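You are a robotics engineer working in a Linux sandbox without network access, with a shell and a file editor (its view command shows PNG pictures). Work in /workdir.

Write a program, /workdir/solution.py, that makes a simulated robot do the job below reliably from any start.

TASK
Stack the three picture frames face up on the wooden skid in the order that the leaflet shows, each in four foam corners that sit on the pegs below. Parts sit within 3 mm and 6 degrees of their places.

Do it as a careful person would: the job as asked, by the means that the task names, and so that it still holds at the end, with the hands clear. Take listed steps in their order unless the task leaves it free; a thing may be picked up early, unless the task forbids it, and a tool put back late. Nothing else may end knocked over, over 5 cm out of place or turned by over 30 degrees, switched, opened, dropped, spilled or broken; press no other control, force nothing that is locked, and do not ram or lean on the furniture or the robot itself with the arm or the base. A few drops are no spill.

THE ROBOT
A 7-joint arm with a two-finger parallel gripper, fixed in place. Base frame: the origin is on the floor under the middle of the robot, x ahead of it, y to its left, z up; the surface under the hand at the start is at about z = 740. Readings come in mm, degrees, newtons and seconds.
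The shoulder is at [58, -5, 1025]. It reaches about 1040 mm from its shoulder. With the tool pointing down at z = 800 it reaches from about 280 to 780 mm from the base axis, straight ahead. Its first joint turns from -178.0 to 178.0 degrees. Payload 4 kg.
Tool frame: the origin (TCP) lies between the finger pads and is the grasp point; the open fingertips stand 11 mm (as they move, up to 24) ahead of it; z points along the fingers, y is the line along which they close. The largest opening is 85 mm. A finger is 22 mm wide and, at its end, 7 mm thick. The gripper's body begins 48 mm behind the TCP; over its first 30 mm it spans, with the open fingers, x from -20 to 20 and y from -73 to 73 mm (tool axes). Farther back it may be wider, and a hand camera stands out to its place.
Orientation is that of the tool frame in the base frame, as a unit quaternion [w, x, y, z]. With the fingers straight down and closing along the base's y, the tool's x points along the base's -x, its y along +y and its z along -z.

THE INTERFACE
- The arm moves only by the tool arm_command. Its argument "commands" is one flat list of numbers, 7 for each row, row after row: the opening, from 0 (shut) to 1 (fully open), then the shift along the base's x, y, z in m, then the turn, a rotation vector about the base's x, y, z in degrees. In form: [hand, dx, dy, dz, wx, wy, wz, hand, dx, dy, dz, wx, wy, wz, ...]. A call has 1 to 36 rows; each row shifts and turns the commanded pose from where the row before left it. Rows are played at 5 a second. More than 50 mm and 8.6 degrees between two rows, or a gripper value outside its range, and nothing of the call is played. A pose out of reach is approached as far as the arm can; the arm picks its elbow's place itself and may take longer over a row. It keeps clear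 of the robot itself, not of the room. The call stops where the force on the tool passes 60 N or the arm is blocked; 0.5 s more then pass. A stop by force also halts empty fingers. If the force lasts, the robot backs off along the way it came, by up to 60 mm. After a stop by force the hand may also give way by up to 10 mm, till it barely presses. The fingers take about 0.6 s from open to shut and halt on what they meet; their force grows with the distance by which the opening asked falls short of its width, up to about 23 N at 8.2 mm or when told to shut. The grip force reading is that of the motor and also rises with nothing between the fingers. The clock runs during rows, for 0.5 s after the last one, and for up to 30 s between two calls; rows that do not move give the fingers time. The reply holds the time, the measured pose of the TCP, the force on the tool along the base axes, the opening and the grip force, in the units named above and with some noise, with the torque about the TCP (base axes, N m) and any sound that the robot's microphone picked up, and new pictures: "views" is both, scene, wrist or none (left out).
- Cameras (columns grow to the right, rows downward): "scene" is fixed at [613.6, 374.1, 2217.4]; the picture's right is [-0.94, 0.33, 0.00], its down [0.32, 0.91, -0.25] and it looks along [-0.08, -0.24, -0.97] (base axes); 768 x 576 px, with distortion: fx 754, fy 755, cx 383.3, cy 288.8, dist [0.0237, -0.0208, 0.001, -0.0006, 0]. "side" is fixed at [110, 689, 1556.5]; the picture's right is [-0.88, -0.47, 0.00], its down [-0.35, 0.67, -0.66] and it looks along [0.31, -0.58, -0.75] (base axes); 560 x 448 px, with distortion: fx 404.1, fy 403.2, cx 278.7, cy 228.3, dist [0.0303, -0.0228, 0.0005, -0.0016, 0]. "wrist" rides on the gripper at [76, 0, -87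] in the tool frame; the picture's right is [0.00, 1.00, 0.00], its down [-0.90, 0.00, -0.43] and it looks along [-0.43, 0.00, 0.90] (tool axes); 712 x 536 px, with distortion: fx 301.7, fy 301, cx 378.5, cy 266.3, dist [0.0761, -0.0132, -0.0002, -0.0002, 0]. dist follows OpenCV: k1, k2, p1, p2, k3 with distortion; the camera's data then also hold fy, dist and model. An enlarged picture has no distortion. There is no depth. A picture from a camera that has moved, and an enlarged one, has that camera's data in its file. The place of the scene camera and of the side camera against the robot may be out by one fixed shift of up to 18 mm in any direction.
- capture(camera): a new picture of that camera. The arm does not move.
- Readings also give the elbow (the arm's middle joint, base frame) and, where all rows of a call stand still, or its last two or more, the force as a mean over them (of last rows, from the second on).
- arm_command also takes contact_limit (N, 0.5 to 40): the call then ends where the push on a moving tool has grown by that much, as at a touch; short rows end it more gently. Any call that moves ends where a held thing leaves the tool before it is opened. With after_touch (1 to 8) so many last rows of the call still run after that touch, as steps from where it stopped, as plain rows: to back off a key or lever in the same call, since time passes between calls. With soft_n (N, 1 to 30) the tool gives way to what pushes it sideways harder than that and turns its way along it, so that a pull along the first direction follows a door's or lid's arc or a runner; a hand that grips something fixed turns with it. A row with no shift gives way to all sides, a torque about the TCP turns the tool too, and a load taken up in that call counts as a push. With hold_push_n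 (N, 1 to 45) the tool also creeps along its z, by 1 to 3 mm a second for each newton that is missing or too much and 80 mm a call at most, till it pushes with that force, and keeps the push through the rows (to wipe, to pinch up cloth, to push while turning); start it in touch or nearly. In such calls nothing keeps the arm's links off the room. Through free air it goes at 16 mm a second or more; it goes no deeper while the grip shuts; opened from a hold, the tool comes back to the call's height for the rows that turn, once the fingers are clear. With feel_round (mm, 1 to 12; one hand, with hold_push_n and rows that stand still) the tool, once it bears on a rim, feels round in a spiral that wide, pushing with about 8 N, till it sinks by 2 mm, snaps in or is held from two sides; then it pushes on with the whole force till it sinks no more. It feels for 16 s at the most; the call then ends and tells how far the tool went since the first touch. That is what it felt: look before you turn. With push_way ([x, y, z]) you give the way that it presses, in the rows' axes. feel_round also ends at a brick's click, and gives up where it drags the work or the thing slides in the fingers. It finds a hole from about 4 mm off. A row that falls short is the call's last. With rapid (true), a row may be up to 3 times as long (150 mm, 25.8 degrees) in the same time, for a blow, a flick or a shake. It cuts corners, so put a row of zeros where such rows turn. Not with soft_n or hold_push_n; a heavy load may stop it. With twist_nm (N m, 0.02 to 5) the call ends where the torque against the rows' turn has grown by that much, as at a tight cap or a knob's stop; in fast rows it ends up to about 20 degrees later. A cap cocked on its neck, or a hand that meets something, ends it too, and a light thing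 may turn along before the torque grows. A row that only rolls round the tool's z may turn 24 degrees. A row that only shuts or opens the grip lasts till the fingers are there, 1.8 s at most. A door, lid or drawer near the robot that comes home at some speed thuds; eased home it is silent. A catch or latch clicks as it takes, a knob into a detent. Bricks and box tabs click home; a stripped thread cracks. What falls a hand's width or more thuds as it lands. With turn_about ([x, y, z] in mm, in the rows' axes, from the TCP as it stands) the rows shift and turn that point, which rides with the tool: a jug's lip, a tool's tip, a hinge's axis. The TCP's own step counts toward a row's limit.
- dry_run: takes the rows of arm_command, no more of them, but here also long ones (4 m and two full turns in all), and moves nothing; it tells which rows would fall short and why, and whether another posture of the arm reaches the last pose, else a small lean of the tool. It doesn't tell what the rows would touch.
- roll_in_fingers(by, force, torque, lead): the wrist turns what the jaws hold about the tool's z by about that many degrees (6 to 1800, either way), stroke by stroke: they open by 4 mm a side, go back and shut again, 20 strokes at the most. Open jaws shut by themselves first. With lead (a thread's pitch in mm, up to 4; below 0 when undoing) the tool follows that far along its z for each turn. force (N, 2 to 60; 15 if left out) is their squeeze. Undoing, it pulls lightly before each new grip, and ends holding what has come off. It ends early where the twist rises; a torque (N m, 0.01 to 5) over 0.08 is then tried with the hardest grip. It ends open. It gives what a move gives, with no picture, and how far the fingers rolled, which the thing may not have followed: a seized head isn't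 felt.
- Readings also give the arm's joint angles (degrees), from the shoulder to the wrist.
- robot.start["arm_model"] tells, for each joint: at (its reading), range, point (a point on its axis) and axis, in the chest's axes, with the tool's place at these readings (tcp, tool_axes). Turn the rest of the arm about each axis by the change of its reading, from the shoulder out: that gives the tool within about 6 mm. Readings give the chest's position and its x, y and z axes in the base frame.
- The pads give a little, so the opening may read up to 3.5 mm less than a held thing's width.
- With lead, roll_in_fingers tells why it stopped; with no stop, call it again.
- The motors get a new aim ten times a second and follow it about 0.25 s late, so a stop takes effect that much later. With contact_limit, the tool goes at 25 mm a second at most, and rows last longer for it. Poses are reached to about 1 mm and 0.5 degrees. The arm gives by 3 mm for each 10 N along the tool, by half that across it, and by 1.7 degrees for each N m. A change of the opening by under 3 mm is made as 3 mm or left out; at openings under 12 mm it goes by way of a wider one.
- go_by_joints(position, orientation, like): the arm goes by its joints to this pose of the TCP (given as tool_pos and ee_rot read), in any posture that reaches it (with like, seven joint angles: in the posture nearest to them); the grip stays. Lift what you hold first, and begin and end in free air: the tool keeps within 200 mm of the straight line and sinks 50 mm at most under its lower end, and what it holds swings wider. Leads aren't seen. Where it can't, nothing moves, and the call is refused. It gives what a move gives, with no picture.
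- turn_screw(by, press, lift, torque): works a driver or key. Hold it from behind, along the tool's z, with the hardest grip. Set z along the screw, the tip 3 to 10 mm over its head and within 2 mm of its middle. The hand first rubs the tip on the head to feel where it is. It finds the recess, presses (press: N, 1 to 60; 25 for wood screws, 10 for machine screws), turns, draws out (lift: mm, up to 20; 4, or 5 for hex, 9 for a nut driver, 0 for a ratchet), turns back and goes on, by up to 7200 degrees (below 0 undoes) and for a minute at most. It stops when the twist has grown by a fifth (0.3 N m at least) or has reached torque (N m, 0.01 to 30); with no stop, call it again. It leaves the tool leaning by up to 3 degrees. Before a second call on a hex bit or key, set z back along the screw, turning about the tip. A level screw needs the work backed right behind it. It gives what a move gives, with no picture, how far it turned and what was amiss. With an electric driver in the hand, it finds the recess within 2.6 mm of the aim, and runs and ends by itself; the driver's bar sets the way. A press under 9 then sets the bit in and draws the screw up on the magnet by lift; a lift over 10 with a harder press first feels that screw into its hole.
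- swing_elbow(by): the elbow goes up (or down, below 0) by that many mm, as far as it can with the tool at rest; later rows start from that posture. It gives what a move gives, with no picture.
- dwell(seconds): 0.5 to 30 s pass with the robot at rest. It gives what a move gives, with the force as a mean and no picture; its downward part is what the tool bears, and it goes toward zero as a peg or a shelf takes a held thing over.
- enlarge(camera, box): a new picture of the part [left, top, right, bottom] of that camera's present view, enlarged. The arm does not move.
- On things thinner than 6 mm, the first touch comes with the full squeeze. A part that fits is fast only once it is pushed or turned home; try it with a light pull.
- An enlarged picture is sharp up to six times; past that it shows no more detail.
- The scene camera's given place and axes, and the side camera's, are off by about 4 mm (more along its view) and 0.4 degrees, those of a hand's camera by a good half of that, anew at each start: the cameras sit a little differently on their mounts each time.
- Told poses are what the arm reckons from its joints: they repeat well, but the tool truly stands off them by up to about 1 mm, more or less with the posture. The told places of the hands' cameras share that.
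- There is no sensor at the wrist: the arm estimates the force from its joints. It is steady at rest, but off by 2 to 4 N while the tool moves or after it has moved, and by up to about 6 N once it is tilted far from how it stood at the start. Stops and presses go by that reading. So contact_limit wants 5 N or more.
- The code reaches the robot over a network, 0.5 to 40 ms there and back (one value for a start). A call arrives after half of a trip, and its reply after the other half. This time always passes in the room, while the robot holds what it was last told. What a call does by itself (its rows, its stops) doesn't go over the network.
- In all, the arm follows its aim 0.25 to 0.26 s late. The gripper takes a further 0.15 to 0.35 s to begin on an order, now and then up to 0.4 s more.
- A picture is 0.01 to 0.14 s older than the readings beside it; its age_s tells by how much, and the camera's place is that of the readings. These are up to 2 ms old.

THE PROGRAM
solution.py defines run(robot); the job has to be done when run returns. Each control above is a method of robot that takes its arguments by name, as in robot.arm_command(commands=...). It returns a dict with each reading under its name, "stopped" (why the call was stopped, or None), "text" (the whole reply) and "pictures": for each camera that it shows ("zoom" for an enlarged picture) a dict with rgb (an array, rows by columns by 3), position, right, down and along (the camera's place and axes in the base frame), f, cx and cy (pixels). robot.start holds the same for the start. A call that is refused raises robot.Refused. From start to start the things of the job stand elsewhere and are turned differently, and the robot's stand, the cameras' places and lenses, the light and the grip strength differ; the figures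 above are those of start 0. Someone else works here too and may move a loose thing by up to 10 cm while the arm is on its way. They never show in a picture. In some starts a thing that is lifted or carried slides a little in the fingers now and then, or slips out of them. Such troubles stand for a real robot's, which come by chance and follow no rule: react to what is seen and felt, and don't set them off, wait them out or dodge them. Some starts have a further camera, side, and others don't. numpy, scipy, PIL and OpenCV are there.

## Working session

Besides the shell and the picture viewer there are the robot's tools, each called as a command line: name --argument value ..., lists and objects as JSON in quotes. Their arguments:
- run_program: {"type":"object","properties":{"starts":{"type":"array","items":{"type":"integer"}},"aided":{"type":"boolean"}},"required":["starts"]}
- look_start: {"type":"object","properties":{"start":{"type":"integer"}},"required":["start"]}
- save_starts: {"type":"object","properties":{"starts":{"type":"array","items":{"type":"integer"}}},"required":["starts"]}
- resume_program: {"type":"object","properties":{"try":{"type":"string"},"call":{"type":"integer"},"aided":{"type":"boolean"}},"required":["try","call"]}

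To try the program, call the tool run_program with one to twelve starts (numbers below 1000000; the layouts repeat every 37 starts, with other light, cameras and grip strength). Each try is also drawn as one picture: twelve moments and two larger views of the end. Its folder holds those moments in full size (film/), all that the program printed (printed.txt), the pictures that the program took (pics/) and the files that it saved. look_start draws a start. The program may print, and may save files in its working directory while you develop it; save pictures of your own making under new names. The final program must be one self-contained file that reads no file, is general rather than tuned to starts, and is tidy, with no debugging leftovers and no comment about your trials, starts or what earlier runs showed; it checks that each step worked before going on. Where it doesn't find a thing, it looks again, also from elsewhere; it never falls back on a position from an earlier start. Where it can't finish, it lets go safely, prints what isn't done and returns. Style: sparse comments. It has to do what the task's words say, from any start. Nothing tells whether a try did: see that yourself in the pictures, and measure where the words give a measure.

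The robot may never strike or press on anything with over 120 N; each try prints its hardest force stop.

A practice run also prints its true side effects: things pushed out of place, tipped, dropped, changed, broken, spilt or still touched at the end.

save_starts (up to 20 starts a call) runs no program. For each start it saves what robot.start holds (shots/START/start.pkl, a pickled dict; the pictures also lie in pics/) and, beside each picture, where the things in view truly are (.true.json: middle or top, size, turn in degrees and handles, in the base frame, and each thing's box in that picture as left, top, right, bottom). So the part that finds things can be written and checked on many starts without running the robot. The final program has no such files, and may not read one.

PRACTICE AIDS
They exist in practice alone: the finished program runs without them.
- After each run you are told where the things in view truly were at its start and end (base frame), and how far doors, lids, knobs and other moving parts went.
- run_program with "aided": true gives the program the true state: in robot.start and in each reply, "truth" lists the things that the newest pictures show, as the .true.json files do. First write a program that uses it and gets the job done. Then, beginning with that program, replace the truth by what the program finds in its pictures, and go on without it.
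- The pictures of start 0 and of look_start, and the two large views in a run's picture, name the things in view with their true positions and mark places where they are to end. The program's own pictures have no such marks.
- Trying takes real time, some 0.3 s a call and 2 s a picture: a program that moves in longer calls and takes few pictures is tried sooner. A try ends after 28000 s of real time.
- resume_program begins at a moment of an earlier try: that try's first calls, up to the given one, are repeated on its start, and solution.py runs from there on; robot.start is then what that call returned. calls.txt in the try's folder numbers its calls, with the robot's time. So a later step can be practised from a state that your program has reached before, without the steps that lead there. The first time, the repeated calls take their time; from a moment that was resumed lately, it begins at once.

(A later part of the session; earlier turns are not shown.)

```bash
        return [plan for cost, plan in sorted(found, key=lambda item: item[0]) if cost < np.inf]

    def can_seat(self, part, grasp, in_hand, seat):
        wide, shut = hand_shape(round(grasp.opening)).points, hand_shape(round(grasp.width)).points
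        others = self.obstacles(part)
        return (self.room(seat @ inverse(in_hand), wide, others) > 1.5
                and self.room(hover_over(seat, in_hand, part.shape), shut, others) > 8)

    def is_clear(self, thing, plan):
        grasp, tool, slot = plan
        wide, shut = hand_shape(round(grasp.opening)).points, hand_shape(round(grasp.width)).points
        return (apply(tool, shut)[:, 2].min() > thing.bounds[:, 2].min() + 1.5
                and all(self.room(backed(tool, by), wide, self.obstacles()) > 2.5 for by in (0, 25, APPROACH))
                and (slot is None or self.can_seat(thing, grasp, inverse(grasp.tool), self.stack.T @ slot)))

    def plan(self, thing, slots):
        points = apply(thing.T, thing.shape.points)
        if any(clearance(points + up * UP, self.obstacles(thing, self.leaflet)) < -5 for up in (15, 30, 45)):
            return None
        return next((plan for plan in self.options(thing, slots) if self.is_clear(thing, plan)), None)

    def choose(self, name, slots):
        """The next part to pick up, with its plan; whatever lies loose on the stack comes first."""
        strays = sorted(filter(self.is_on_stack, self.loose), key=lambda thing: -thing.centre[2])
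        if [thing.name for thing in strays] not in ([], [name]):
            slots = []
        things = strays or sorted(self.named(name), key=lambda thing: (len(thing.failed_grips),
                                                                       norm(thing.centre - self.last_place)))
        for thing in things:
            plan = self.plan(thing, slots)
            if plan:
                return thing, plan, slots
        if strays and self.placed:
            self.loosen(len(self.placed) - 1)
            return self.choose(name, [])
        self.loose = [thing for thing in self.loose if thing not in things]
        raise Trouble(f"no {title(name)} can be taken")

    def fetch(self, name, slots):
        """Picks up a part; returns the slot that it is held for, if any."""
        thing, plan, slots = self.choose(name, slots)
        for _ in range(4):
            thing.failed_grips.append(plan.tool)
            self.arm.set_opening(plan.grasp.opening)
            self.travel(backed(plan.tool, APPROACH))
            self.scan()
            if thing not in self.loose:
                raise Trouble(f"the {title(thing.name)} is not where it was")
            self.locate(thing)
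            thing.failed_grips.pop()
            plan = self.plan(thing, slots)
            if not plan:
                break
            step = difference(self.arm.tool, backed(plan.tool, APPROACH))
            if norm(step[:3]) < 30 and norm(step[3:]) < 20:
                self.take(thing, plan)
                return plan.slot
        raise Trouble(f"the {title(thing.name)} cannot be taken as it lies")

    def take(self, thing, plan):
        grasp, tool, _ = plan
        self.arm.asked = grasp.opening
        self.move([backed(tool, APPROACH)])
        self.move([tool], pace=5, contact_limit=TOUCH)
        if norm(difference(self.arm.tool, tool)[:3]) < 5:
            self.arm.set_opening(0)
            if -5.5 < self.arm.opening - grasp.width < 3:
                over = self.stack.bounds[:, 2].max() + 20 - thing.bounds[:, 2].min() if self.is_on_stack(thing) else 0
                self.loose.remove(thing)
                self.held, self.grasp, self.in_hand = thing, grasp, inverse(grasp.tool)
                thing.failed_grips = []
                self.move([shifted(self.arm.tool, max(LIFT, over) * UP)], pace=20)
                return
            self.arm.set_opening(grasp.opening)
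        thing.failed_grips.append(tool)
        self.move([backed(self.arm.tool, APPROACH)], pace=20)
        raise Trouble(f"the grip on the {title(thing.name)} failed")

    def held_bounds(self):
        return apply(self.arm.tool @ self.in_hand, self.held.shape.vertices)

    def find_seat(self, slot):
        """Measures the held part and what it is to sit on; returns its pose when seated."""
        shape = self.held.shape
        wide = self.arm.look()
        close = wide if shape is FRAME else self.arm.zoom(
            padded(np.vstack([self.held_bounds(), apply(self.stack.T @ slot, shape.vertices)]), 8))
        if self.measure_held(close) is None:
            raise Trouble(f"the {title(self.held.name)} cannot be made out in the hand")
        if not self.measure_stack(wide):
            return None
        if shape is FRAME:
            return self.stack.T @ slot
        below, place = (SKID, pose()) if slot[2, 3] == 0 else (CORNER, shifted(slot, -CORNER_HEIGHT * UP))
        fit = refine(close, below, self.stack.T @ place, (2, 1), (1.5, 1.5, 0.7, 0.2, 0.2, 1), self.screens())
        if fit.share > 0.1 and fit.support < 0.4:
            raise Trouble("the corner's seat does not look as it should")
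        return fit.T @ inverse(place) @ slot

    def insert(self, slot):
        """Seats the held part; returns the tool pose from which it was lined up, and the seat."""
        for offset in ((0, 0), (0, 0), (0, 0), (-1, 0), (1, 0), (0, 1), (0, -1), (0, 0)):
            if not self.can_seat(self.held, self.grasp, self.in_hand, self.stack.T @ slot):
                break
            hover = hover_over(self.stack.T @ slot, self.in_hand, self.held.shape)
            self.travel(hover)
            seat = self.find_seat(slot)
            if seat is None:
                self.find_stack()
            elif (gap_between(self.held.shape, hover, hover_over(seat, self.in_hand, self.held.shape)) < 15
                  and self.can_seat(self.held, self.grasp, self.in_hand, seat)):
                if self.press_home(shifted(seat, rot("z", heading(hover[:, 0]))[:, :2] @ offset)):
                    return hover, seat
                self.move([shifted(self.arm.tool, UP * (hover - self.arm.tool)[2, 3])], pace=20)
        raise Trouble(f"the {title(self.held.name)} does not go into its place")

    def press_home(self, seat):
        above = UP * (12 if self.held.shape is CORNER else 28)
        goal = seat @ inverse(self.in_hand)
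        self.move([shifted(goal, HOVER * UP)], pace=20)
        if self.move([shifted(goal, above)], pace=5, contact_limit=TOUCH):
            return False
        slid = self.measure_held(self.arm.zoom(padded(self.held_bounds(), 8)))
        if slid is None or slid > 3.5:
            return False
        goal = seat @ inverse(self.in_hand)
        self.arm.settle(shifted(goal, above))
        self.check_hold()
        self.move([shifted(self.arm.tool, -UP * ((self.arm.tool - goal)[2, 3] + 2))], pace=3, contact_limit=TOUCH)
        return (self.arm.tool - goal)[2, 3] < 2.5

    def let_go(self):
        part, self.held = self.held, None
        part.T = self.arm.tool @ self.in_hand
        self.loose.append(part)
        self.arm.set_opening(self.grasp.opening)
        self.move([backed(self.arm.tool, HOVER)], pace=15)
        return part

    def put(self, slot):
        hover, seat = self.insert(slot)
        part = self.let_go()
        self.move([hover])
        view = self.arm.zoom(padded(apply(seat, part.shape.vertices), 10))
        fit = refine(view, part.shape, seat, (4, 2, 1), (4, 4, 4, 4, 4, 4), self.screens(part), soft=self.grasp.soft)
        self.loose.remove(part)
        if fit.support < 0.5 or norm((fit.T - seat)[:3, 3]) > 2.7 or gap_between(part.shape, fit.T, seat) > 4:
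            raise Trouble(f"the {title(part.name)} does not sit in its place")
        self.set_placed([*self.placed, Thing(part.shape, slot, part.name)])

    def free_places(self, radius):
        """Spots on the table with room for a part of that radius, the handiest first."""
        hull = ConvexHull(self.ground).equations
        grid = level_grid(self.stack.centre, 24, 25.0).reshape(-1, 3) + UP * (TABLE + BOARD / 2)
        grid = grid[(grid[:, :2] @ hull[:, :2].T + hull[:, 2]).max(axis=1) < -0.65 * radius]
        obstacles = self.obstacles()
        spare = np.array([clearance(spot[None], obstacles, radius + 60) for spot in grid]) - radius
        cost = norm(grid - self.arm.tool[:3, 3]) + 2 * np.abs(norm((grid - SHOULDER)[:, :2]) - 540) - 6 * spare
        return grid[spare > -25][np.argsort(cost[spare > -25])]

    def resting_place(self):
        shape = self.held.shape
        down = next_rest(shape, self.in_hand, self.grasp.width)[0] or -(self.arm.tool @ self.in_hand)[2, :3]
        wide = hand_shape(round(self.grasp.opening)).points
        for spot in self.free_places(shape.radius)[:120]:
            tools = [T @ inverse(self.in_hand)
                     for T in turned(resting(shape, down, spot), range(0, 360, 15), shape.middle)]
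            costs = [strain(tool) + strain(shifted(tool, LIFT * UP)) + strain(backed(tool, HOVER))
                     + norm(difference(self.arm.tool, tool)[3:]) / 200 for tool in tools]
            for index in np.argsort(costs)[:6]:
                tool = tools[index]
                if (costs[index] < 2.5 and clearance(apply(tool @ self.in_hand, shape.points), self.obstacles()) > 15
                        and all(self.room(backed(tool, by), wide, self.obstacles()) > 10 for by in (0, HOVER))):
                    return tool
        raise Trouble("there is no free place on the table")

    def set_down(self):
        """Puts the held part on a free spot."""
        for _ in range(3):
            tool = self.resting_place()
            self.travel(shifted(tool, LIFT * UP))
            self.scan()
            slid = self.measure_held(self.arm.zoom(padded(self.held_bounds(), 8))) or 0
            if slid < 4 and all(clearance(apply(tool, self.load_points()), [posed]) > 8 for posed in self.obstacles()):
                break
        self.move([shifted(tool, -8 * UP)], pace=5, contact_limit=TOUCH)
        self.last_place = self.let_go().centre

    def take_stock(self):
        """After a setback: finds what is missing and checks the stack."""
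        self.last_place = self.arm.tool[:3, 3]
        self.arm.set_opening(WIDE_OPEN if self.missing() else self.arm.asked)
        self.rise(60)
        self.look_around(self.last_place)
        if not self.check_stack():
            self.look_around(self.stack.centre)

    def prepare(self):
        """Finds all things; returns the steps, each a part's name and the slots that suit it."""
        here = bearing(self.arm.tool[:3, 3])
        self.arm.follow([shifted(self.arm.tool, UP * max(0, 1070 - self.arm.tool[2, 3]))])
        self.arm.go_by_joints(self.arm.viewpoint(at_bearing(here, 480, TABLE), at_bearing(here, 480, 1150), here + 90))
        self.survey()
        if not self.stack:
            raise Trouble("the skid was not found")
        steps = []
        for level, colour in enumerate(self.read_leaflet()):
            steps += [("corner", [slot]) for slot in corner_slots(level)]
            steps.append((colour, turned(frame_slot(level), (0, 180))))
        for _ in range(3):
            if self.calibrate():
                break
            self.find_stack()
        self.last_place = self.stack.centre
        return steps

    def work(self, steps):
        shaken, furthest, idle = False, 0, 0
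        while idle < PATIENCE:
            idle += 1
            try:
                if self.held:
                    self.set_down()
                if shaken:
                    self.take_stock()
                    shaken = False
                if len(self.placed) < len(steps):
                    slot = self.fetch(*steps[len(self.placed)])
                    if slot is not None:
                        self.put(slot)
                        self.last_place = self.stack.centre
                elif self.check_stack():
                    return
                else:
                    raise Trouble("a part has left its place")
            except Trouble as trouble:
                print(f"Setback: {trouble}.")
                shaken = True
            if len(self.placed) > furthest:
                furthest, idle = len(self.placed), 0
        raise Trouble("there were too many setbacks")

    def stand_down(self):
        """Lets go safely and takes the hand away."""
        if self.held:
            with contextlib.suppress(Trouble):
                self.set_down()
        with contextlib.suppress(Trouble):
            if self.held:
                self.move([shifted(self.arm.tool, UP * (TABLE - self.held_bounds()[:, 2].min()))],
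                          pace=5, contact_limit=TOUCH)
                self.let_go()
            self.rise(80)


def run(robot):
    job = Job(Arm(robot))
    try:
        job.work(job.prepare())
        print("Done: the three frames are stacked.")
    except Trouble as trouble:
        job.stand_down()
        left = collections.Counter([*COLOURS, *["corner"] * 12]) - collections.Counter(p.name for p in job.placed)
        print(f"Not done: {trouble}. Not in place:", ", ".join(f"{n} x {title(name)}" for name, n in left.items()))
E
python3 - <<'E'
from ed import *
sub('a_geom.py','import collections\n','import collections\nimport contextlib\n')
sub('f_arm.py','''class Dropped(Trouble):
    """The held part has left the fingers."""
''','''class NoWay(Trouble):
    """The hand cannot get to a pose."""
''')
sub('b_parts.py','''def corner_shape():''','''def title(name):
    return f"{name} frame" if name in COLOURS else name


def corner_shape():''')
sub('e_reach.py','"tool width opening cost"','"tool width opening soft cost"')
sub('e_reach.py','def grasps_at(point, closing, width, gaps, cost):','def grasps_at(point, closing, width, gaps, cost, soft=False):')
sub('e_reach.py','yield Grasp(tool, width, width + gap, cost','yield Grasp(tool, width, width + gap, closing * soft, cost')
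sub('e_reach.py','width, (16, 8), cost)','width, (16, 8), cost, soft=True)')
sub('g_bench.py','''        self.held = self.in_hand = self.grasp = None
''','''        self.held = self.in_hand = self.grasp = None
        self.last_place = arm.tool[:3, 3]
''')
E
python3 - <<'E'
import re
s=open('/workdir/dev.py').read()
s=s.replace("    for n,T in st['placed']: b.add_to_stack(Thing(shape_of(n),T,n))","    if st['placed']: b.set_placed([Thing(shape_of(n),T,n) for n,T in st['placed']])")
s=s.replace("st['width']+16,0)","st['width']+16,np.round(inverse(b.in_hand)[:3,1])*(st['held']=='corner'),0)")
open('/workdir/dev.py','w').write(s)
E
cat > t11.py <<'E'
from dev import *
v=lv('006_start2',82); b=bench(v); b.loose=[]; b.ground=[(300,-400),(750,-450),(600,400),(330,450),(300,0)]
slot=[corner_slots(2)[0]]
def desc(p): return None if p is None else f"w{p.grasp.width:.0f}/{p.grasp.opening:.0f} lean {lean_of(p.tool):.0f} "+("SLOT" if p.slot is not None else str(next_rest(t.shape,inverse(p.grasp.tool),p.grasp.width)[1:]))
t0=time.time()
for shape in (CORNER,FRAME):
  for down,turns in RESTS[shape]:
    out=[]
    for T in turned(resting(shape,down,np.array([480,-320,740.])),(0,50,100,170,250),shape.middle):
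        t=Thing(shape,T,'corner'); b.loose=[t]; out.append(desc(b.plan(t,slot if shape is CORNER else turned(frame_slot(2),(0,180)))))
    print(down,turns,out)
print(time.time()-t0)
for r in (200,230,780,820,860,890,910,930):
    out=[]
    for yaw in range(0,360,15):
        t=Thing(CORNER,pose(rot('z',yaw-40),at_bearing(-40,r,740)),'corner'); b.loose=[t]; p=b.plan(t,slot); out.append('-' if p is None else 'S' if p.slot is not None else f'{lean_of(p.tool):.0f}')
    print(r,*out)
E
python3 t11.py
```

```text
Python 3.13.15
(0, 0, -1) 0 ['w48/64 lean 0 SLOT', 'w48/64 lean 0 SLOT', 'w48/64 lean 0 SLOT', 'w48/64 lean 0 SLOT', 'w48/64 lean 0 SLOT']
(-1, 0, 0) 1 ['w48/64 lean 40 (0, np.float64(50.0))', 'w48/64 lean 45 (0, np.float64(45.0))', 'w48/64 lean 35 (0, np.float64(54.999999999999986))', 'w48/64 lean 0 (1, np.float64(0.0))', 'w48/64 lean 40 (0, np.float64(50.0))']
(0, -1, 0) 1 ['w48/64 lean 35 (0, np.float64(54.999999999999986))', 'w48/64 lean 0 (1, np.float64(0.0))', 'w48/64 lean 35 (0, np.float64(54.999999999999986))', 'w48/64 lean 35 (0, np.float64(54.999999999999986))', 'w48/64 lean 0 (1, np.float64(0.0))']
(1, 0, 0) 1 ['w48/64 lean 0 (1, np.float64(0.0))', 'w48/64 lean 55 (0, np.float64(35.0))', 'w48/64 lean 40 (0, np.float64(50.0))', 'w48/64 lean 35 (0, np.float64(54.999999999999986))', 'w48/64 lean 50 (0, np.float64(39.99999999999994))']
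(0, 1, 0) 1 ['w48/64 lean 40 (0, np.float64(50.0))', 'w48/64 lean 0 (1, np.float64(0.0))', 'w48/64 lean 55 (0, np.float64(35.0))', 'w48/64 lean 40 (0, np.float64(50.0))', 'w48/64 lean 0 (1, np.float64(0.0))']
(-0.16, -0.16, 0.97) 2 ['w48/64 lean 9 (2, np.float64(9.265293775204668))', 'w48/64 lean 9 (2, np.float64(9.265293775204668))', 'w48/64 lean 9 (2, np.float64(9.265293775204668))', 'w48/64 lean 9 (2, np.float64(9.265293775204668))', 'w48/64 lean 9 (2, np.float64(9.265293775204668))']
(0.37, 0.37, 0.85) 2 [None, None, None, None, None]
(0, 0, -1) 0 ['w22/42 lean 0 SLOT', 'w22/42 lean 0 SLOT', 'w22/42 lean 0 SLOT', 'w22/42 lean 0 SLOT', 'w22/42 lean 0 SLOT']
(0, 1, 0) 1 ['w22/42 lean 40 (0, np.float64(50.0))', 'w22/42 lean 20 (1, np.float64(20.0))', 'w22/42 lean 55 (0, np.float64(35.0))', 'w22/42 lean 45 (0, np.float64(45.0))', 'w22/42 lean 25 (1, np.float64(24.99999999999997))']
(0, -1, 0) 1 ['w22/42 lean 35 (0, np.float64(54.999999999999986))', 'w22/42 lean 20 (1, np.float64(20.0))', 'w22/42 lean 35 (0, np.float64(54.999999999999986))', 'w22/42 lean 55 (0, np.float64(35.0))', 'w22/42 lean 35 (0, np.float64(54.999999999999986))']
(1, 0, 0) 1 ['w22/42 lean 20 (1, np.float64(20.0))', 'w22/42 lean 55 (0, np.float64(35.0))', 'w22/42 lean 45 (0, np.float64(45.0))', 'w22/42 lean 40 (0, np.float64(50.0))', 'w22/42 lean 50 (0, np.float64(39.99999999999994))']
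(-1, 0, 0) 1 ['w22/42 lean 50 (0, np.float64(39.99999999999994))', 'w22/42 lean 50 (0, np.float64(39.99999999999994))', 'w22/42 lean 20 (1, np.float64(20.0))', 'w22/42 lean 20 (1, np.float64(20.0))', 'w22/42 lean 55 (0, np.float64(35.0))']
(0, 0, 1) 2 [None, None, None, None, None]
28.033558130264282
200 S S S S S S S S S S S S S S S S S S S S S S S S
230 S S S S S S S S S S S S S S S S S S S S S S S S
780 S S S S S S S S S S S S S S S S S S 10 S S S S S
820 S S S 25 25 S S S 25 30 25 S S S 25 25 S 20 20 20 S 25 S S
860 25 25 30 40 35 30 30 30 35 45 35 30 30 30 35 40 30 25 25 25 30 40 30 25
890 30 30 35 55 40 35 35 35 40 - 40 35 35 35 40 - 35 30 30 30 35 55 35 30
910 35 35 40 - 45 40 40 40 50 - 45 40 40 40 50 - 40 35 35 35 40 - 40 35
930 40 40 50 - 55 45 45 45 55 - 55 45 45 45 55 - 50 40 40 40 50 - 50 40
```

```bash
cd /workdir && ls -la . src bak && wc -l src/*.py hooks.py && cat build.sh && cat hooks.py
```

```text
.:
total 180
drwxr-xr-x 10 agent agent  4096 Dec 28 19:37 .
drwxr-xr-x 22 root  root   4096 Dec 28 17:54 ..
drwxr-xr-x  3 agent agent  4096 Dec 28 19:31 bak
-rwxr-xr-x  1 agent agent   182 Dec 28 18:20 build.sh
-rw-r--r--  1 agent agent  1700 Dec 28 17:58 col.py
drwxr-xr-x 14 agent agent  4096 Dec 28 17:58 data
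-rw-r--r--  1 agent agent  2705 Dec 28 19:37 dev.py
-rw-r--r--  1 agent agent   323 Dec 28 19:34 ed.py
-rw-r--r--  1 agent agent  2353 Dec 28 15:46 exp_head.py
-rw-r--r--  1 agent agent   723 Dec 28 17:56 exp_ik.py
-rw-r--r--  1 agent agent  4511 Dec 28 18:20 hooks.py
-rw-r--r--  1 agent agent  1027 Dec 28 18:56 ins.py
-rw-r--r--  1 agent agent  1233 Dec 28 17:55 leaf.py
-rwxr-xr-x  1 agent agent   342 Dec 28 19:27 lg.sh
-rw-r--r--  1 agent agent  4021 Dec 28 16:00 measure.py
-rw-r--r--  1 agent agent  1105 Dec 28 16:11 measure2.py
-rw-r--r--  1 agent agent   618 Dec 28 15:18 mont.py
drwxr-xr-x  2 agent agent  4096 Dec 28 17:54 pics
-rw-r--r--  1 agent agent   305 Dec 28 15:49 pm.py
drwxr-xr-x 21 agent agent  4096 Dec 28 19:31 runs
drwxr-xr-x 14 agent agent  4096 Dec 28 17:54 shots
-rw-r--r--  1 agent agent 36055 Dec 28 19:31 solution.py
drwxr-xr-x  2 agent agent  4096 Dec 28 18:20 src
drwxr-xr-x  3 agent agent  4096 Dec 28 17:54 start0
-rw-r--r--  1 agent agent  1358 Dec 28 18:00 t1.py
-rw-r--r--  1 agent agent   645 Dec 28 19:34 t10.py
-rw-r--r--  1 agent agent  1045 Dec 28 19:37 t11.py
-rw-r--r--  1 agent agent  1193 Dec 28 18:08 t2.py
-rw-r--r--  1 agent agent   348 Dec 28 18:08 t3.py
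-rw-r--r--  1 agent agent   841 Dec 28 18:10 t4.py
-rw-r--r--  1 agent agent  1241 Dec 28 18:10 t5.py
-rw-r--r--  1 agent agent  1479 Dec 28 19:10 t6.py
-rw-r--r--  1 agent agent   664 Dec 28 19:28 t7.py
-rw-r--r--  1 agent agent   679 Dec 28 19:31 t8.py
-rw-r--r--  1 agent agent  1482 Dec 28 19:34 t9.py
drwxr-xr-x  2 agent agent  4096 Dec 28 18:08 v

bak:
total 76
drwxr-xr-x  3 agent agent  4096 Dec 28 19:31 .
drwxr-xr-x 10 agent agent  4096 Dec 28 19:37 ..
-rw-r--r--  1 agent agent 65404 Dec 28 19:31 solution_01.py
drwxr-xr-x  2 agent agent  4096 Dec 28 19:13 src_01

src:
total 92
drwxr-xr-x  2 agent agent  4096 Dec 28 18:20 .
drwxr-xr-x 10 agent agent  4096 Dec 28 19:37 ..
-rw-r--r--  1 agent agent  5607 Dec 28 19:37 a_geom.py
-rw-r--r--  1 agent agent  6263 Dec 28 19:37 b_parts.py
-rw-r--r--  1 agent agent  6920 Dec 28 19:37 c_view.py
-rw-r--r--  1 agent agent  8319 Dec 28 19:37 d_find.py
-rw-r--r--  1 agent agent  5705 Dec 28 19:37 e_reach.py
-rw-r--r--  1 agent agent  4066 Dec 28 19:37 f_arm.py
-rw-r--r--  1 agent agent 18605 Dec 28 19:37 g_bench.py
-rw-r--r--  1 agent agent 15593 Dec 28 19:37 h_job.py
  172 src/a_geom.py
  144 src/b_parts.py
  142 src/c_view.py
  174 src/d_find.py
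  136 src/e_reach.py
   97 src/f_arm.py
  383 src/g_bench.py
  319 src/h_job.py
   82 hooks.py
 1649 total
#!/bin/bash
cd /workdir
cat src/*.py > solution.py
[ "$1" = final ] || cat hooks.py >> solution.py
python3 -c "import ast;ast.parse(open('solution.py').read())" && wc -l solution.py


# ================================================================ DEV HOOKS
import time, pickle, traceback, sys
np.set_printoptions(suppress=True, precision=1, linewidth=200)
_log = None
_S = {"n": 0, "arm": None, "calls": 0, "t0": time.time(), "clock": 0}
def L(*a):
    global _log
    if _log is None: _log = open("log.txt", "w")
    print(f"[{_S['calls']:3d} {_S['clock']:6.1f} {time.process_time():5.0f}]", *a, file=_log, flush=True)
def ps(T): return f"{T[:3,3]} yaw {heading(T[:,0]):.1f} tilt {tilt_of(T):.1f}"
class _Robot:
    def __init__(s, r): s.r = r; s.start = r.start; s.Refused = r.Refused
    def __getattr__(s, name):
        f = getattr(s.r, name)
        def call(**k):
            try: out = f(**k)
            except s.r.Refused as e:
                L("REFUSED", name, e); raise
            _S["calls"] += 1; _S["clock"] = out.get("clock", _S["clock"])
            if name not in ("capture", "enlarge"):
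                extra = [l for l in out["text"].split("\n") if l and not any(l.startswith(x) for x in ("clock", "tool_pos", "ee_rot", "contact_f", "wrist_t", "opening", "grip_f", "joint a", "elbow", "chest", "mean f"))]
                L("  .", name[:5], len(k.get("commands", [])) // 7, np.array(out["tool_pos"]), "F", out["contact_force"], "op", out["opening"], np.array(out["joint angles"]).round().astype(int), " | ".join(extra)[:170])
            return out
        return call
_view_of = Arm.view_of
def view_of(s, picture):
    v = _view_of(s, picture); _S["n"] += 1; v.n = _S["n"]
    pic = {k: x for k, x in picture.items() if k != "rgb"}
    pic["png"] = cv2.imencode(".png", v.rgb, [cv2.IMWRITE_PNG_COMPRESSION, 3])[1] if SAVE_PNG else cv2.imencode(".jpg", v.rgb, [cv2.IMWRITE_JPEG_QUALITY, 95, cv2.IMWRITE_JPEG_SAMPLING_FACTOR, cv2.IMWRITE_JPEG_SAMPLING_FACTOR_444])[1]
    j = _S.get("job")
    st = dict(loose=[(t.name, t.T) for t in j.loose], placed=[(t.name, t.T) for t in j.placed], stack=j.stack and j.stack.T, leaflet=j.leaflet and j.leaflet.T, held=j.held and j.held.name, in_hand=j.in_hand, width=j.grasp and j.grasp.width)
    pickle.dump(dict(pic=pic, camera=v.camera, tool=s.tool, opening=s.opening, mount=s.mount, state=st, call=_S["calls"]), open(f"v{v.n:03d}.pkl", "wb"))
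    return v
Arm.view_of = view_of
SAVE_PNG = False
_refine = refine
def refine(view, shape, T, *a, **k):
    F = _refine(view, shape, T, *a, **k)
    who = sys._getframe(1).f_code.co_name
    if who not in ("<listcomp>", "<genexpr>", "best_fit"):
        L("   fit", who, "v", view.n, f"sup {F.support:.2f} share {F.share:.2f}", ps(F.T), "d", difference(T, F.T))
    return F
_best_fit = best_fit
def best_fit(view, shape, guesses, *a, **k):
    F = _best_fit(view, shape, guesses, *a, **k)
    L("   best", sys._getframe(1).f_code.co_name, "v", view.n, f"sup {F.support:.2f} share {F.share:.2f}", ps(F.T))
    return F
_fit_mount = fit_mount
def fit_mount(views, tools, mount, skid):
    r = _fit_mount(views, tools, mount, skid); L("   mount", np.round(difference(mount, r[0]), 2).tolist(), ps(r[1]), round(r[2], 2)); return r
def _show(x):
    if isinstance(x, Thing): return f"<{x.name} {ps(x.T)}>"
    if isinstance(x, Plan): return f"<plan w{x.grasp.width} o{x.grasp.opening} c{x.grasp.cost:.1f} lean {lean_of(x.tool):.0f} roll {to_polar(x.tool)[3]:.0f} slot {None if x.slot is None else x.slot[:3,3]}>"
    if isinstance(x, np.ndarray): return ps(x) if x.shape == (4, 4) else str(x)
    if isinstance(x, (list, tuple)): return "[" + ", ".join(_show(y) for y in x[:3]) + "]"
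    if isinstance(x, View): return f"v{x.n}"
    return str(x)
def _wrap(cls, name):
    f = getattr(cls, name)
    def g(s, *a, **k):
        L(">", name, *[_show(x) for x in a])
        try: r = f(s, *a, **k)
        except Trouble as e:
            L("! TROUBLE in", name, e); raise
        if r is not None: L("<", name, _show(r))
        if name in ("scan", "survey"): L("  missing", dict(s.missing()))
        return r
    setattr(cls, name, g)
for _n in "survey scan calibrate read_leaflet fill choose take put set_down press_home let_go inspect find_stack recover look_for".split():
    if hasattr(Job, _n): _wrap(Job, _n)
_init = Job.__init__
def init(s, *a):
    _init(s, *a); _S["job"] = s
Job.__init__ = init
_run = run
def run(robot):
    try: _run(_Robot(robot))
    except Exception:
        L(traceback.format_exc()); print(traceback.format_exc()[-1500:])
    print("calls", _S["calls"], "clock", _S["clock"], "cpu", round(time.process_time()), "real", round(time.time() - _S["t0"]))
```

```bash
cd /workdir && cat src/a_*.py src/b_*.py src/c_*.py
```

```text
"""Stacks three picture frames in foam corners on a skid, in the order of the leaflet.

Lengths are in mm, angles in degrees, poses are 4x4 matrices in the base frame.
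"""
import collections
import contextlib
import functools
import itertools

import cv2
import numpy as np
from scipy.linalg import block_diag
from scipy.spatial import ConvexHull
from scipy.spatial.transform import Rotation

UP = np.array([0.0, 0.0, 1.0])


# ---------------------------------------------------------------- geometry

def rot(axis, angle):
    c, s = np.cos(np.radians(angle)), np.sin(np.radians(angle))
    i, j = {"x": (1, 2), "y": (2, 0), "z": (0, 1)}[axis]
    R = np.eye(3)
    R[i, i], R[i, j], R[j, i], R[j, j] = c, -s, s, c
    return R


def from_rotvec(vector):
    return Rotation.from_rotvec(vector, degrees=True).as_matrix()


def to_rotvec(R):
    return Rotation.from_matrix(R).as_rotvec(degrees=True)


def pose(R=None, p=(0, 0, 0)):
    T = np.eye(4)
    if R is not None:
        T[:3, :3] = R
    T[:3, 3] = p
    return T


def inverse(T):
    return np.linalg.inv(T)


def apply(T, points):
    return np.asarray(points, float) @ T[:3, :3].T + T[:3, 3]


def shifted(T, by):
    return pose(T[:3, :3], T[:3, 3] + by)


def nudged(T, step):
    """T shifted by step[:3] and turned about its origin by step[3:], in base axes."""
    return pose(from_rotvec(step[3:]) @ T[:3, :3], T[:3, 3] + step[:3])


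def difference(A, B):
    """The step that nudges A into B."""
    return np.r_[B[:3, 3] - A[:3, 3], to_rotvec(B[:3, :3] @ A[:3, :3].T)]


def norm(v):
    return np.linalg.norm(v, axis=-1)


def unit(v):
    return v / np.maximum(norm(v), 1e-9)[..., None]


def tilt_of(T):
    return np.degrees(np.arccos(np.clip(T[2, 2], -1, 1)))


def lean_of(T):
    """How far a tool leans from pointing straight down."""
    return 180 - tilt_of(T)


def heading(v):
    return np.degrees(np.arctan2(v[1], v[0]))


def wrapped(angle):
    return (angle + 180) % 360 - 180


def box(xs, ys, zs):
    return np.array(list(itertools.product(xs, ys, zs)), float)


def ring(x, y, z):
    return [(-x, -y, z), (x, -y, z), (x, y, z), (-x, y, z), (-x, -y, z)]


class Shape:
    """Convex solids, sample points along their edges, and the extra berth that the hand gives them."""

    def __init__(self, spacing=3.0, berth=0.0):
        self.spacing, self.berth = spacing, berth
        self.solids, self.balls = [], []
        self.vertices = np.zeros((0, 3))
        self.points = np.zeros((0, 3))
        self.tangents = np.zeros((0, 3))
        self.weights = np.zeros(0)

    def add_solid(self, vertices):
        self.solids.append(np.unique(ConvexHull(vertices).equations.round(6), axis=0))
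        self.balls.append((vertices.mean(axis=0), norm(vertices - vertices.mean(axis=0)).max()))
        self.vertices = np.vstack([self.vertices, vertices])

    def add_samples(self, points, tangents, weight):
        self.points = np.vstack([self.points, points])
        self.tangents = np.vstack([self.tangents, np.broadcast_to(tangents, points.shape)])
        self.weights = np.r_[self.weights, np.broadcast_to(weight, len(points))]

    def add_edges(self, chain, weight=1.0):
        chain = np.array(chain, float)
        for a, b in zip(chain, chain[1:]):
            count = max(1, int(norm(b - a) / self.spacing))
            along = (np.arange(count)[:, None] + 0.75) / (count + 0.5)
            self.add_samples(a + along * (b - a), unit(b - a), weight)

    def add_circle(self, centre, radius, weight):
        angles = np.arange(12) * np.pi / 6
        spokes = np.c_[np.cos(angles), np.sin(angles), 0 * angles]
        self.add_samples(spokes * radius + centre, np.cross(UP, spokes), weight)
        return spokes * radius + centre

    def add_peg(self, x, y, z):
        foot = self.add_circle((x, y, z), PEG_RADIUS, 0.3)
        tip = self.add_circle((x, y, z + PEG_HEIGHT), PEG_TIP_RADIUS, 0.6)
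        self.add_solid(np.vstack([foot, foot + UP * PEG_SHANK, tip]))

    def add_shape(self, other, T):
        back = inverse(T)
        self.solids += [planes @ back for planes in other.solids]
        self.balls += [(apply(T, centre), radius) for centre, radius in other.balls]
        self.vertices = np.vstack([self.vertices, apply(T, other.vertices)])
        self.add_samples(apply(T, other.points), other.tangents @ T[:3, :3].T, other.weights)

    def middle(self):
        return (self.vertices.min(axis=0) + self.vertices.max(axis=0)) / 2

    def radius(self):
        return norm(self.vertices - self.middle).max()

    def hides(self, points, eye):
        """Which points are hidden from the eye; both are in the shape's own frame."""
        hidden = np.zeros(len(points), bool)
        rays = unit(points - eye)
        for planes, (centre, radius) in zip(self.solids, self.balls):
            near = ~hidden & ((rays @ (centre - eye)) ** 2 > norm(centre - eye) ** 2 - radius ** 2)
            if near.any():
                start = points[near] @ planes[:, :3].T + planes[:, 3] + 0.05
                slope = (eye - points[near]) @ planes[:, :3].T + 1e-9
                enters = np.where(slope < 0, -start / slope, 0).max(axis=1).clip(min=0)
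                leaves = np.where(slope > 0, -start / slope, 1).min(axis=1).clip(max=1)
                hidden[near] = enters < leaves
        return hidden

    def distance(self, points):
        """A lower bound of each point's distance from the shape, negative inside."""
        return np.min([(points @ s[:, :3].T + s[:, 3]).max(axis=1) for s in self.solids], axis=0)


# ---------------------------------------------------------------- the parts

TABLE, BOARD = 740.0, 6.0
PEG_RADIUS, PEG_TIP_RADIUS, PEG_SHANK, PEG_HEIGHT = 3.9, 2.6, 3.0, 7.1
CORNER_WIDTH, CORNER_HEIGHT, CORNER_FLOOR = 48.0, 31.0, 14.0
CORNER_PEGS = [(-16.5, 11.0), (11.0, -16.5)]
BAR_WIDTH = 22.0
SKID_HEIGHT = 27.0
LEAFLET_LEAN = 60.0
LEAFLET_STEPS = [(134, 244), (0, 156), (-136, 69)]
COLOURS = ("black", "red", "gold")


def title(name):
    return f"{name} frame" if name in COLOURS else name


def corner_shape():
    """Origin under the middle; the walls stand along -x and -y."""
    shape = Shape(2.5)
    h, top, floor = CORNER_WIDTH / 2, CORNER_HEIGHT, CORNER_FLOOR
    wall, rim, bevel = -9.2, -11.3, 25.7
    shape.add_solid(box((-h, h), (-h, h), (0, floor)))
    section = [(-h, 0), (wall, 0), (wall, bevel), (rim, top), (-h, top)]
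    for order, peg in zip(([0, 1, 2], [1, 0, 2]), CORNER_PEGS):
        shape.add_solid(np.array([(x, y, z) for x, z in section for y in (-h, h)])[:, order])
        for weight, chain in (
                (1.0, [(-h, -h, top), (-h, h, top), (rim, h, top), (wall, h, bevel), (wall, h, floor), (h, h, floor)]),
                (1.0, [(-h, h, 0), (-h, h, top)]),
                (0.8, [(-h, -h, 0), (-h, h, 0), (h, h, 0)]),
                (0.3, [(rim, rim, top), (rim, h, top)]),
                (0.2, [(wall, wall, floor), (wall, h, floor)])):
            shape.add_edges(np.array(chain)[:, order], weight)
        shape.add_peg(*peg, top)
        shape.add_circle((*peg, 0), 4.4, 0.8)
    shape.add_edges([(-h, -h, 0), (-h, -h, top)])
    shape.add_edges([(h, h, 0), (h, h, floor)])
    return shape


def frame_shape():
    """Origin under the middle, face up, the long bars along x."""
    shape = Shape(5.0)
    for section in ([(0, 0), (0, 15), (1, 16), (7, 16), (9, 14), (9, 0)],
                    [(8, 0), (8, 14), (BAR_WIDTH, 10.5), (BAR_WIDTH, 0)]):
        for k in range(4):
            shape.add_solid(np.array([ring(80 - d, 60 - d, z)[k + j] for d, z in section for j in (0, 1)]))
    for inset, z, weight in ((0, 0, 0.6), (0, 15, 1.0), (1, 16, 0.3), (7, 16, 0.6), (9, 14, 0.6),
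                             (17, 12, 0.4), (BAR_WIDTH, 11, 1.0), (BAR_WIDTH, 0, 0.3)):
        shape.add_edges(ring(80 - inset, 60 - inset, z), weight)
    return shape


def corner_slots(level):
    """The four corner poses of a level, in the skid's frame."""
    return [pose(rot("z", 90 * k), point) for k, point in enumerate(ring(71.8, 51.8, level * CORNER_HEIGHT)[:4])]


def frame_slot(level):
    return pose(p=(0, 0, level * CORNER_HEIGHT + CORNER_FLOOR))


def skid_shape():
    """Origin in the middle of the deck."""
    shape = Shape(4.0)
    shape.add_solid(box((-105, 105), (-85, 85), (-SKID_HEIGHT, 0)))
    shape.add_edges(ring(105, 85, 0))
    for slot, peg in itertools.product(corner_slots(0), CORNER_PEGS):
        shape.add_peg(*apply(slot, (*peg, 0)))
    return shape


def on_sheet(right, up):
    """Leaflet frame: origin in the middle of its foot, x away from the reader, y to the reader's left."""
    right, up = np.broadcast_arrays(right, up)
    return np.stack([up, -right, 0 * up], axis=-1) @ rot("y", -LEAFLET_LEAN).T


def leaflet_shape():
    shape = Shape(10.0, berth=12.0)
    sheet = on_sheet([-212, 212, 212, -212, -212], [0, 0, 303, 303, 0])
    shape.add_solid(np.vstack([sheet, box([300], (-212, 212), [0])]))
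    shape.add_edges(sheet)
    return shape


def column_shape():
    """The robot's own base."""
    shape = Shape()
    shape.add_solid(np.array([rot("z", angle) @ (65, 0, z) for angle in range(0, 360, 45) for z in (-300, 70)]))
    return shape


CORNER, FRAME, SKID, LEAFLET, COLUMN = corner_shape(), frame_shape(), skid_shape(), leaflet_shape(), column_shape()

# Points inside the parts, at which their colours are read.
CORES = {CORNER: np.vstack([box(*[(-18, -9, 0, 9, 18)] * 2, [7]), box([-18], (-18, -6, 6, 18), (16, 25)),
                            box((-6, 6, 18), [-18], (16, 25))]),
         FRAME: np.vstack([np.linspace(a, b, 20) for inset in (5, 9, 13, 17)
                           for a, b in itertools.pairwise(ring(80 - inset, 60 - inset, 15 - inset / 4))])}

# The sides on which a part can lie, each with the number of turns that bring it upright.
RESTS = {CORNER: [((0, 0, -1), 0), ((-1, 0, 0), 1), ((0, -1, 0), 1), ((1, 0, 0), 1), ((0, 1, 0), 1),
                  ((-0.16, -0.16, 0.97), 2), ((0.37, 0.37, 0.85), 2)],
         FRAME: [((0, 0, -1), 0), ((0, 1, 0), 1), ((0, -1, 0), 1), ((1, 0, 0), 1), ((-1, 0, 0), 1), ((0, 0, 1), 2)]}


def finger_reach(opening):
    """How far the fingertips stand ahead of the TCP."""
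    return float(np.interp(opening, [0, 14, 30, 48, 62, 85], [24.2, 24.2, 23.2, 21.3, 18.0, 10.6]))


@functools.lru_cache(maxsize=None)
def hand_shape(opening):
    """The hand in the tool frame; its samples are points to test for clearance."""
    shape = Shape()
    gap, tip = opening / 2, finger_reach(opening)
    knuckle = 58 + 0.18 * opening
    sections = [(11, gap, gap + 7.5, tip), (11, gap, gap + 13, tip - 19), (14, gap, gap + 22, tip - 38),
                (20, gap * 0.7, knuckle, -52), (20, 0, knuckle, -85)]
    solids = [box((-20, 20), (-40, 40), (-85, -48)), box((-38, 38), (-43, 43), (-140, -78)),
              box((-65, -35), (-25, 25), (-135, -68)), box((30, 85), (-47, 47), (-180, -135)),
              box((-47, 47), (-47, 47), (-350, -135))]
    for side, pair in itertools.product((-1, 1), zip(sections, sections[1:])):
        solids.append(np.vstack([box((-x, x), (side * near, side * far), [z]) for x, near, far, z in pair]))
    for solid in solids:
        shape.add_solid(solid)
    camera = box((60, 105), (-18, 18), (-125, -80))
    for solid in [*solids, camera]:
        shape.add_samples(filled_box(solid), UP, 1.0)
    return shape


def filled_box(vertices):
    """A lattice over a solid that is given by its eight vertices in binary order."""
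    count = 5 if np.ptp(vertices, axis=0).max() > 60 else 4
    shares = np.linspace(0, 1, count)
    blend = np.c_[1 - shares, shares]
    lattice = np.einsum("ai,bj,ck,ijkd->abcd", blend, blend, blend, vertices.reshape(2, 2, 2, 3))
    outer = np.ones((count,) * 3, bool)
    outer[1:-1, 1:-1, 1:-1] = False
    return lattice[outer]


# ---------------------------------------------------------------- pictures

NARROWING = np.array([0.6, 0.5, 0.4, 0.3, 0.25, 0.2])


def told_camera(picture):
    axes = np.array([picture["right"], picture["down"], picture["along"]], float).T
    return pose(Rotation.from_matrix(axes).as_matrix(), picture["position"])


class View:
    """A picture with its camera; blockers are (shape, pose) pairs that stand in the way."""

    def __init__(self, picture, camera, blockers=()):
        self.rgb = np.ascontiguousarray(picture["rgb"], np.uint8)
        self.height, self.width = self.rgb.shape[:2]
        self.focal = np.array([picture["f"], picture.get("fy") or picture["f"]], float)
        self.centre = np.array([picture["cx"], picture["cy"]], float)
        self.dist = np.array(picture["dist"], float) if "dist" in picture else np.zeros(5)
        self.camera = camera
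        self.blockers = list(blockers)
        r, g, b = cv2.split(np.log(self.rgb.astype(np.float32) + 20))
        self.tones = cv2.merge([(r + g + b) / 3, r - g, 0.7 * (b - g)])

    @property
    def eye(self):
        return self.camera[:3, 3]

    def project(self, points):
        local = (points - self.eye) @ self.camera[:3, :3]
        depth = np.maximum(local[..., 2], 1e-3)
        x, y = (local[..., 0] / depth).clip(-9, 9), (local[..., 1] / depth).clip(-9, 9)
        if self.dist.any():
            k1, k2, p1, p2, k3 = self.dist
            r2 = np.minimum(x * x + y * y, 3.0)
            gain = 1 + r2 * (k1 + r2 * (k2 + r2 * k3))
            x, y = (x * gain + 2 * p1 * x * y + p2 * (r2 + 2 * x * x),
                    y * gain + p1 * (r2 + 2 * y * y) + 2 * p2 * x * y)
        return np.stack([x, y], axis=-1) * self.focal + self.centre

    def contains(self, pixels, border=3):
        u, v = pixels[..., 0], pixels[..., 1]
        return (u > border) & (v > border) & (u < self.width - 1 - border) & (v < self.height - 1 - border)

    def sees(self, points, others=()):
        seen = self.contains(self.project(points))
        for shape, T in [*self.blockers, *others]:
            back = inverse(T)
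            seen[seen] = ~shape.hides(apply(back, points[seen]), apply(back, self.eye))
        return seen

    def pixel_size(self, point):
        return max((point - self.eye) @ self.camera[:3, 2], 30.0) / self.focal[0]

    def sample(self, image, points):
        pixels = self.project(points).astype(np.float32)
        values = cv2.remap(image, pixels.reshape(len(pixels), -1, 2), None, cv2.INTER_LINEAR,
                           borderMode=cv2.BORDER_REPLICATE)
        return values.reshape(points.shape[:-1] + image.shape[2:])


class EdgeMatch:
    """The picture edges that lie within reach of a posed shape's visible edge samples."""

    def __init__(self, view, shape, T, reach, others=()):
        points = apply(T, shape.points)
        tangents = shape.tangents @ T[:3, :3].T
        across = np.cross(unit(points - view.eye), tangents)
        keep = view.sees(points, [(shape, T), *others]) & (norm(across) > 0.3)
        self.view, self.local, self.weights = view, shape.points[keep], shape.weights[keep]
        self.share = self.weights.sum() / shape.weights.sum()
        self.pixel = view.pixel_size(points[keep].mean(axis=0) if keep.any() else T[:3, 3])
        self.planes, self.strength = np.zeros((0, 1, 3)), np.zeros((0, 1))
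        if keep.any():
            self.scan(points[keep], tangents[keep], unit(across[keep]), reach)

    def scan(self, points, tangents, across, reach):
        step = max(0.6 * self.pixel, reach / 25)
        half = max(int(reach / step) + 4, 16)
        offsets = np.arange(-half, half + 1) * step
        smear = np.linspace(-1, 1, 5) * max(0.5, 1.5 * self.pixel)
        grid = (points[:, None, None] + offsets[:, None, None] * across[:, None, None]
                + smear[:, None] * tangents[:, None, None])
        profile = self.view.sample(self.view.tones, grid).mean(axis=2)
        slope = norm(profile[:, 4:] + 2 * profile[:, 3:-1] - 2 * profile[:, 1:-3] - profile[:, :-4]) / 3
        before, here, after = slope[:, :-2], slope[:, 1:-1], slope[:, 2:]
        grain = 2 * np.percentile(slope, 30, axis=1, keepdims=True) + 0.004
        peaks = (here >= before) & (here > after) & (np.abs(offsets[3:-3]) <= reach + step)
        height = np.where(peaks, here - grain, 0).clip(min=0)
        fraction = (before - after) / np.minimum(2 * (before - 2 * here + after), -1e-9)
        best = np.argsort(-height, axis=1)[:, :4]
        found = np.take_along_axis(offsets[3:-3] + step * fraction.clip(-1, 1), best, axis=1)
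        height = np.take_along_axis(height, best, axis=1)
        self.strength = height / (height + 0.04)
        rays = points[:, None] + found[..., None] * across[:, None] - self.view.eye
        self.planes = unit(np.cross(rays, tangents[:, None])) @ self.view.camera[:3, :3]

    def pair(self, T, spread):
        """For each sample: its place, its edge's sight plane, the miss and the trust in it."""
        points = apply(T, self.local)
        planes = self.planes @ self.view.camera[:3, :3].T
        misses = np.einsum("nkj,nj->nk", planes, points - self.view.eye)
        trust = self.strength * np.exp(-0.5 * (misses / max(spread, 0.6 * self.pixel)) ** 2)
        pick = np.arange(len(points)), trust.argmax(axis=1)
        return points, planes[pick], misses[pick], trust[pick]

    def support(self, T):
        trust = self.pair(T, 0.5)[3]
        return float(trust @ self.weights / (self.weights.sum() + 3))


def pose_slopes(points, planes, T):
    return np.c_[planes, np.radians(np.cross(points - T[:3, 3], planes))]


def squashed(T, along, share):
    return T @ pose(np.eye(3) - share * np.outer(along, along))


Fit = collections.namedtuple("Fit", "T support share")


def refine(view, shape, T, reaches, slack, others=(), axes=np.eye(3), soft=np.zeros(3)):
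    """Pulls a pose onto the picture's edges.

    slack is how far it may be off along and about the axes; the shape may be squashed along soft.
    """
    prior, squash = T, 0.0
    to_axes = block_diag(axes.T, axes.T, 1)
    stiffness = to_axes.T @ np.diag(1 / np.square([*slack, 0.04])) @ to_axes
    for reach in reaches:
        match = EdgeMatch(view, shape, squashed(T, soft, squash), reach, others)
        for spread in NARROWING * reach:
            points, planes, misses, trust = match.pair(squashed(T, soft, squash), spread)
            J = np.c_[pose_slopes(points, planes, T), -(planes @ T[:3, :3] @ soft) * (match.local @ soft)]
            weighted = J.T * trust * match.weights / (2 * max(spread, 0.6 * match.pixel)) ** 2
            step = np.linalg.solve(weighted @ J + stiffness,
                                   stiffness @ [*difference(T, prior), -squash] - weighted @ misses)
            T, squash = nudged(T, step[:6]), squash + step[6]
    return Fit(T, match.support(squashed(T, soft, squash)), match.share)
```

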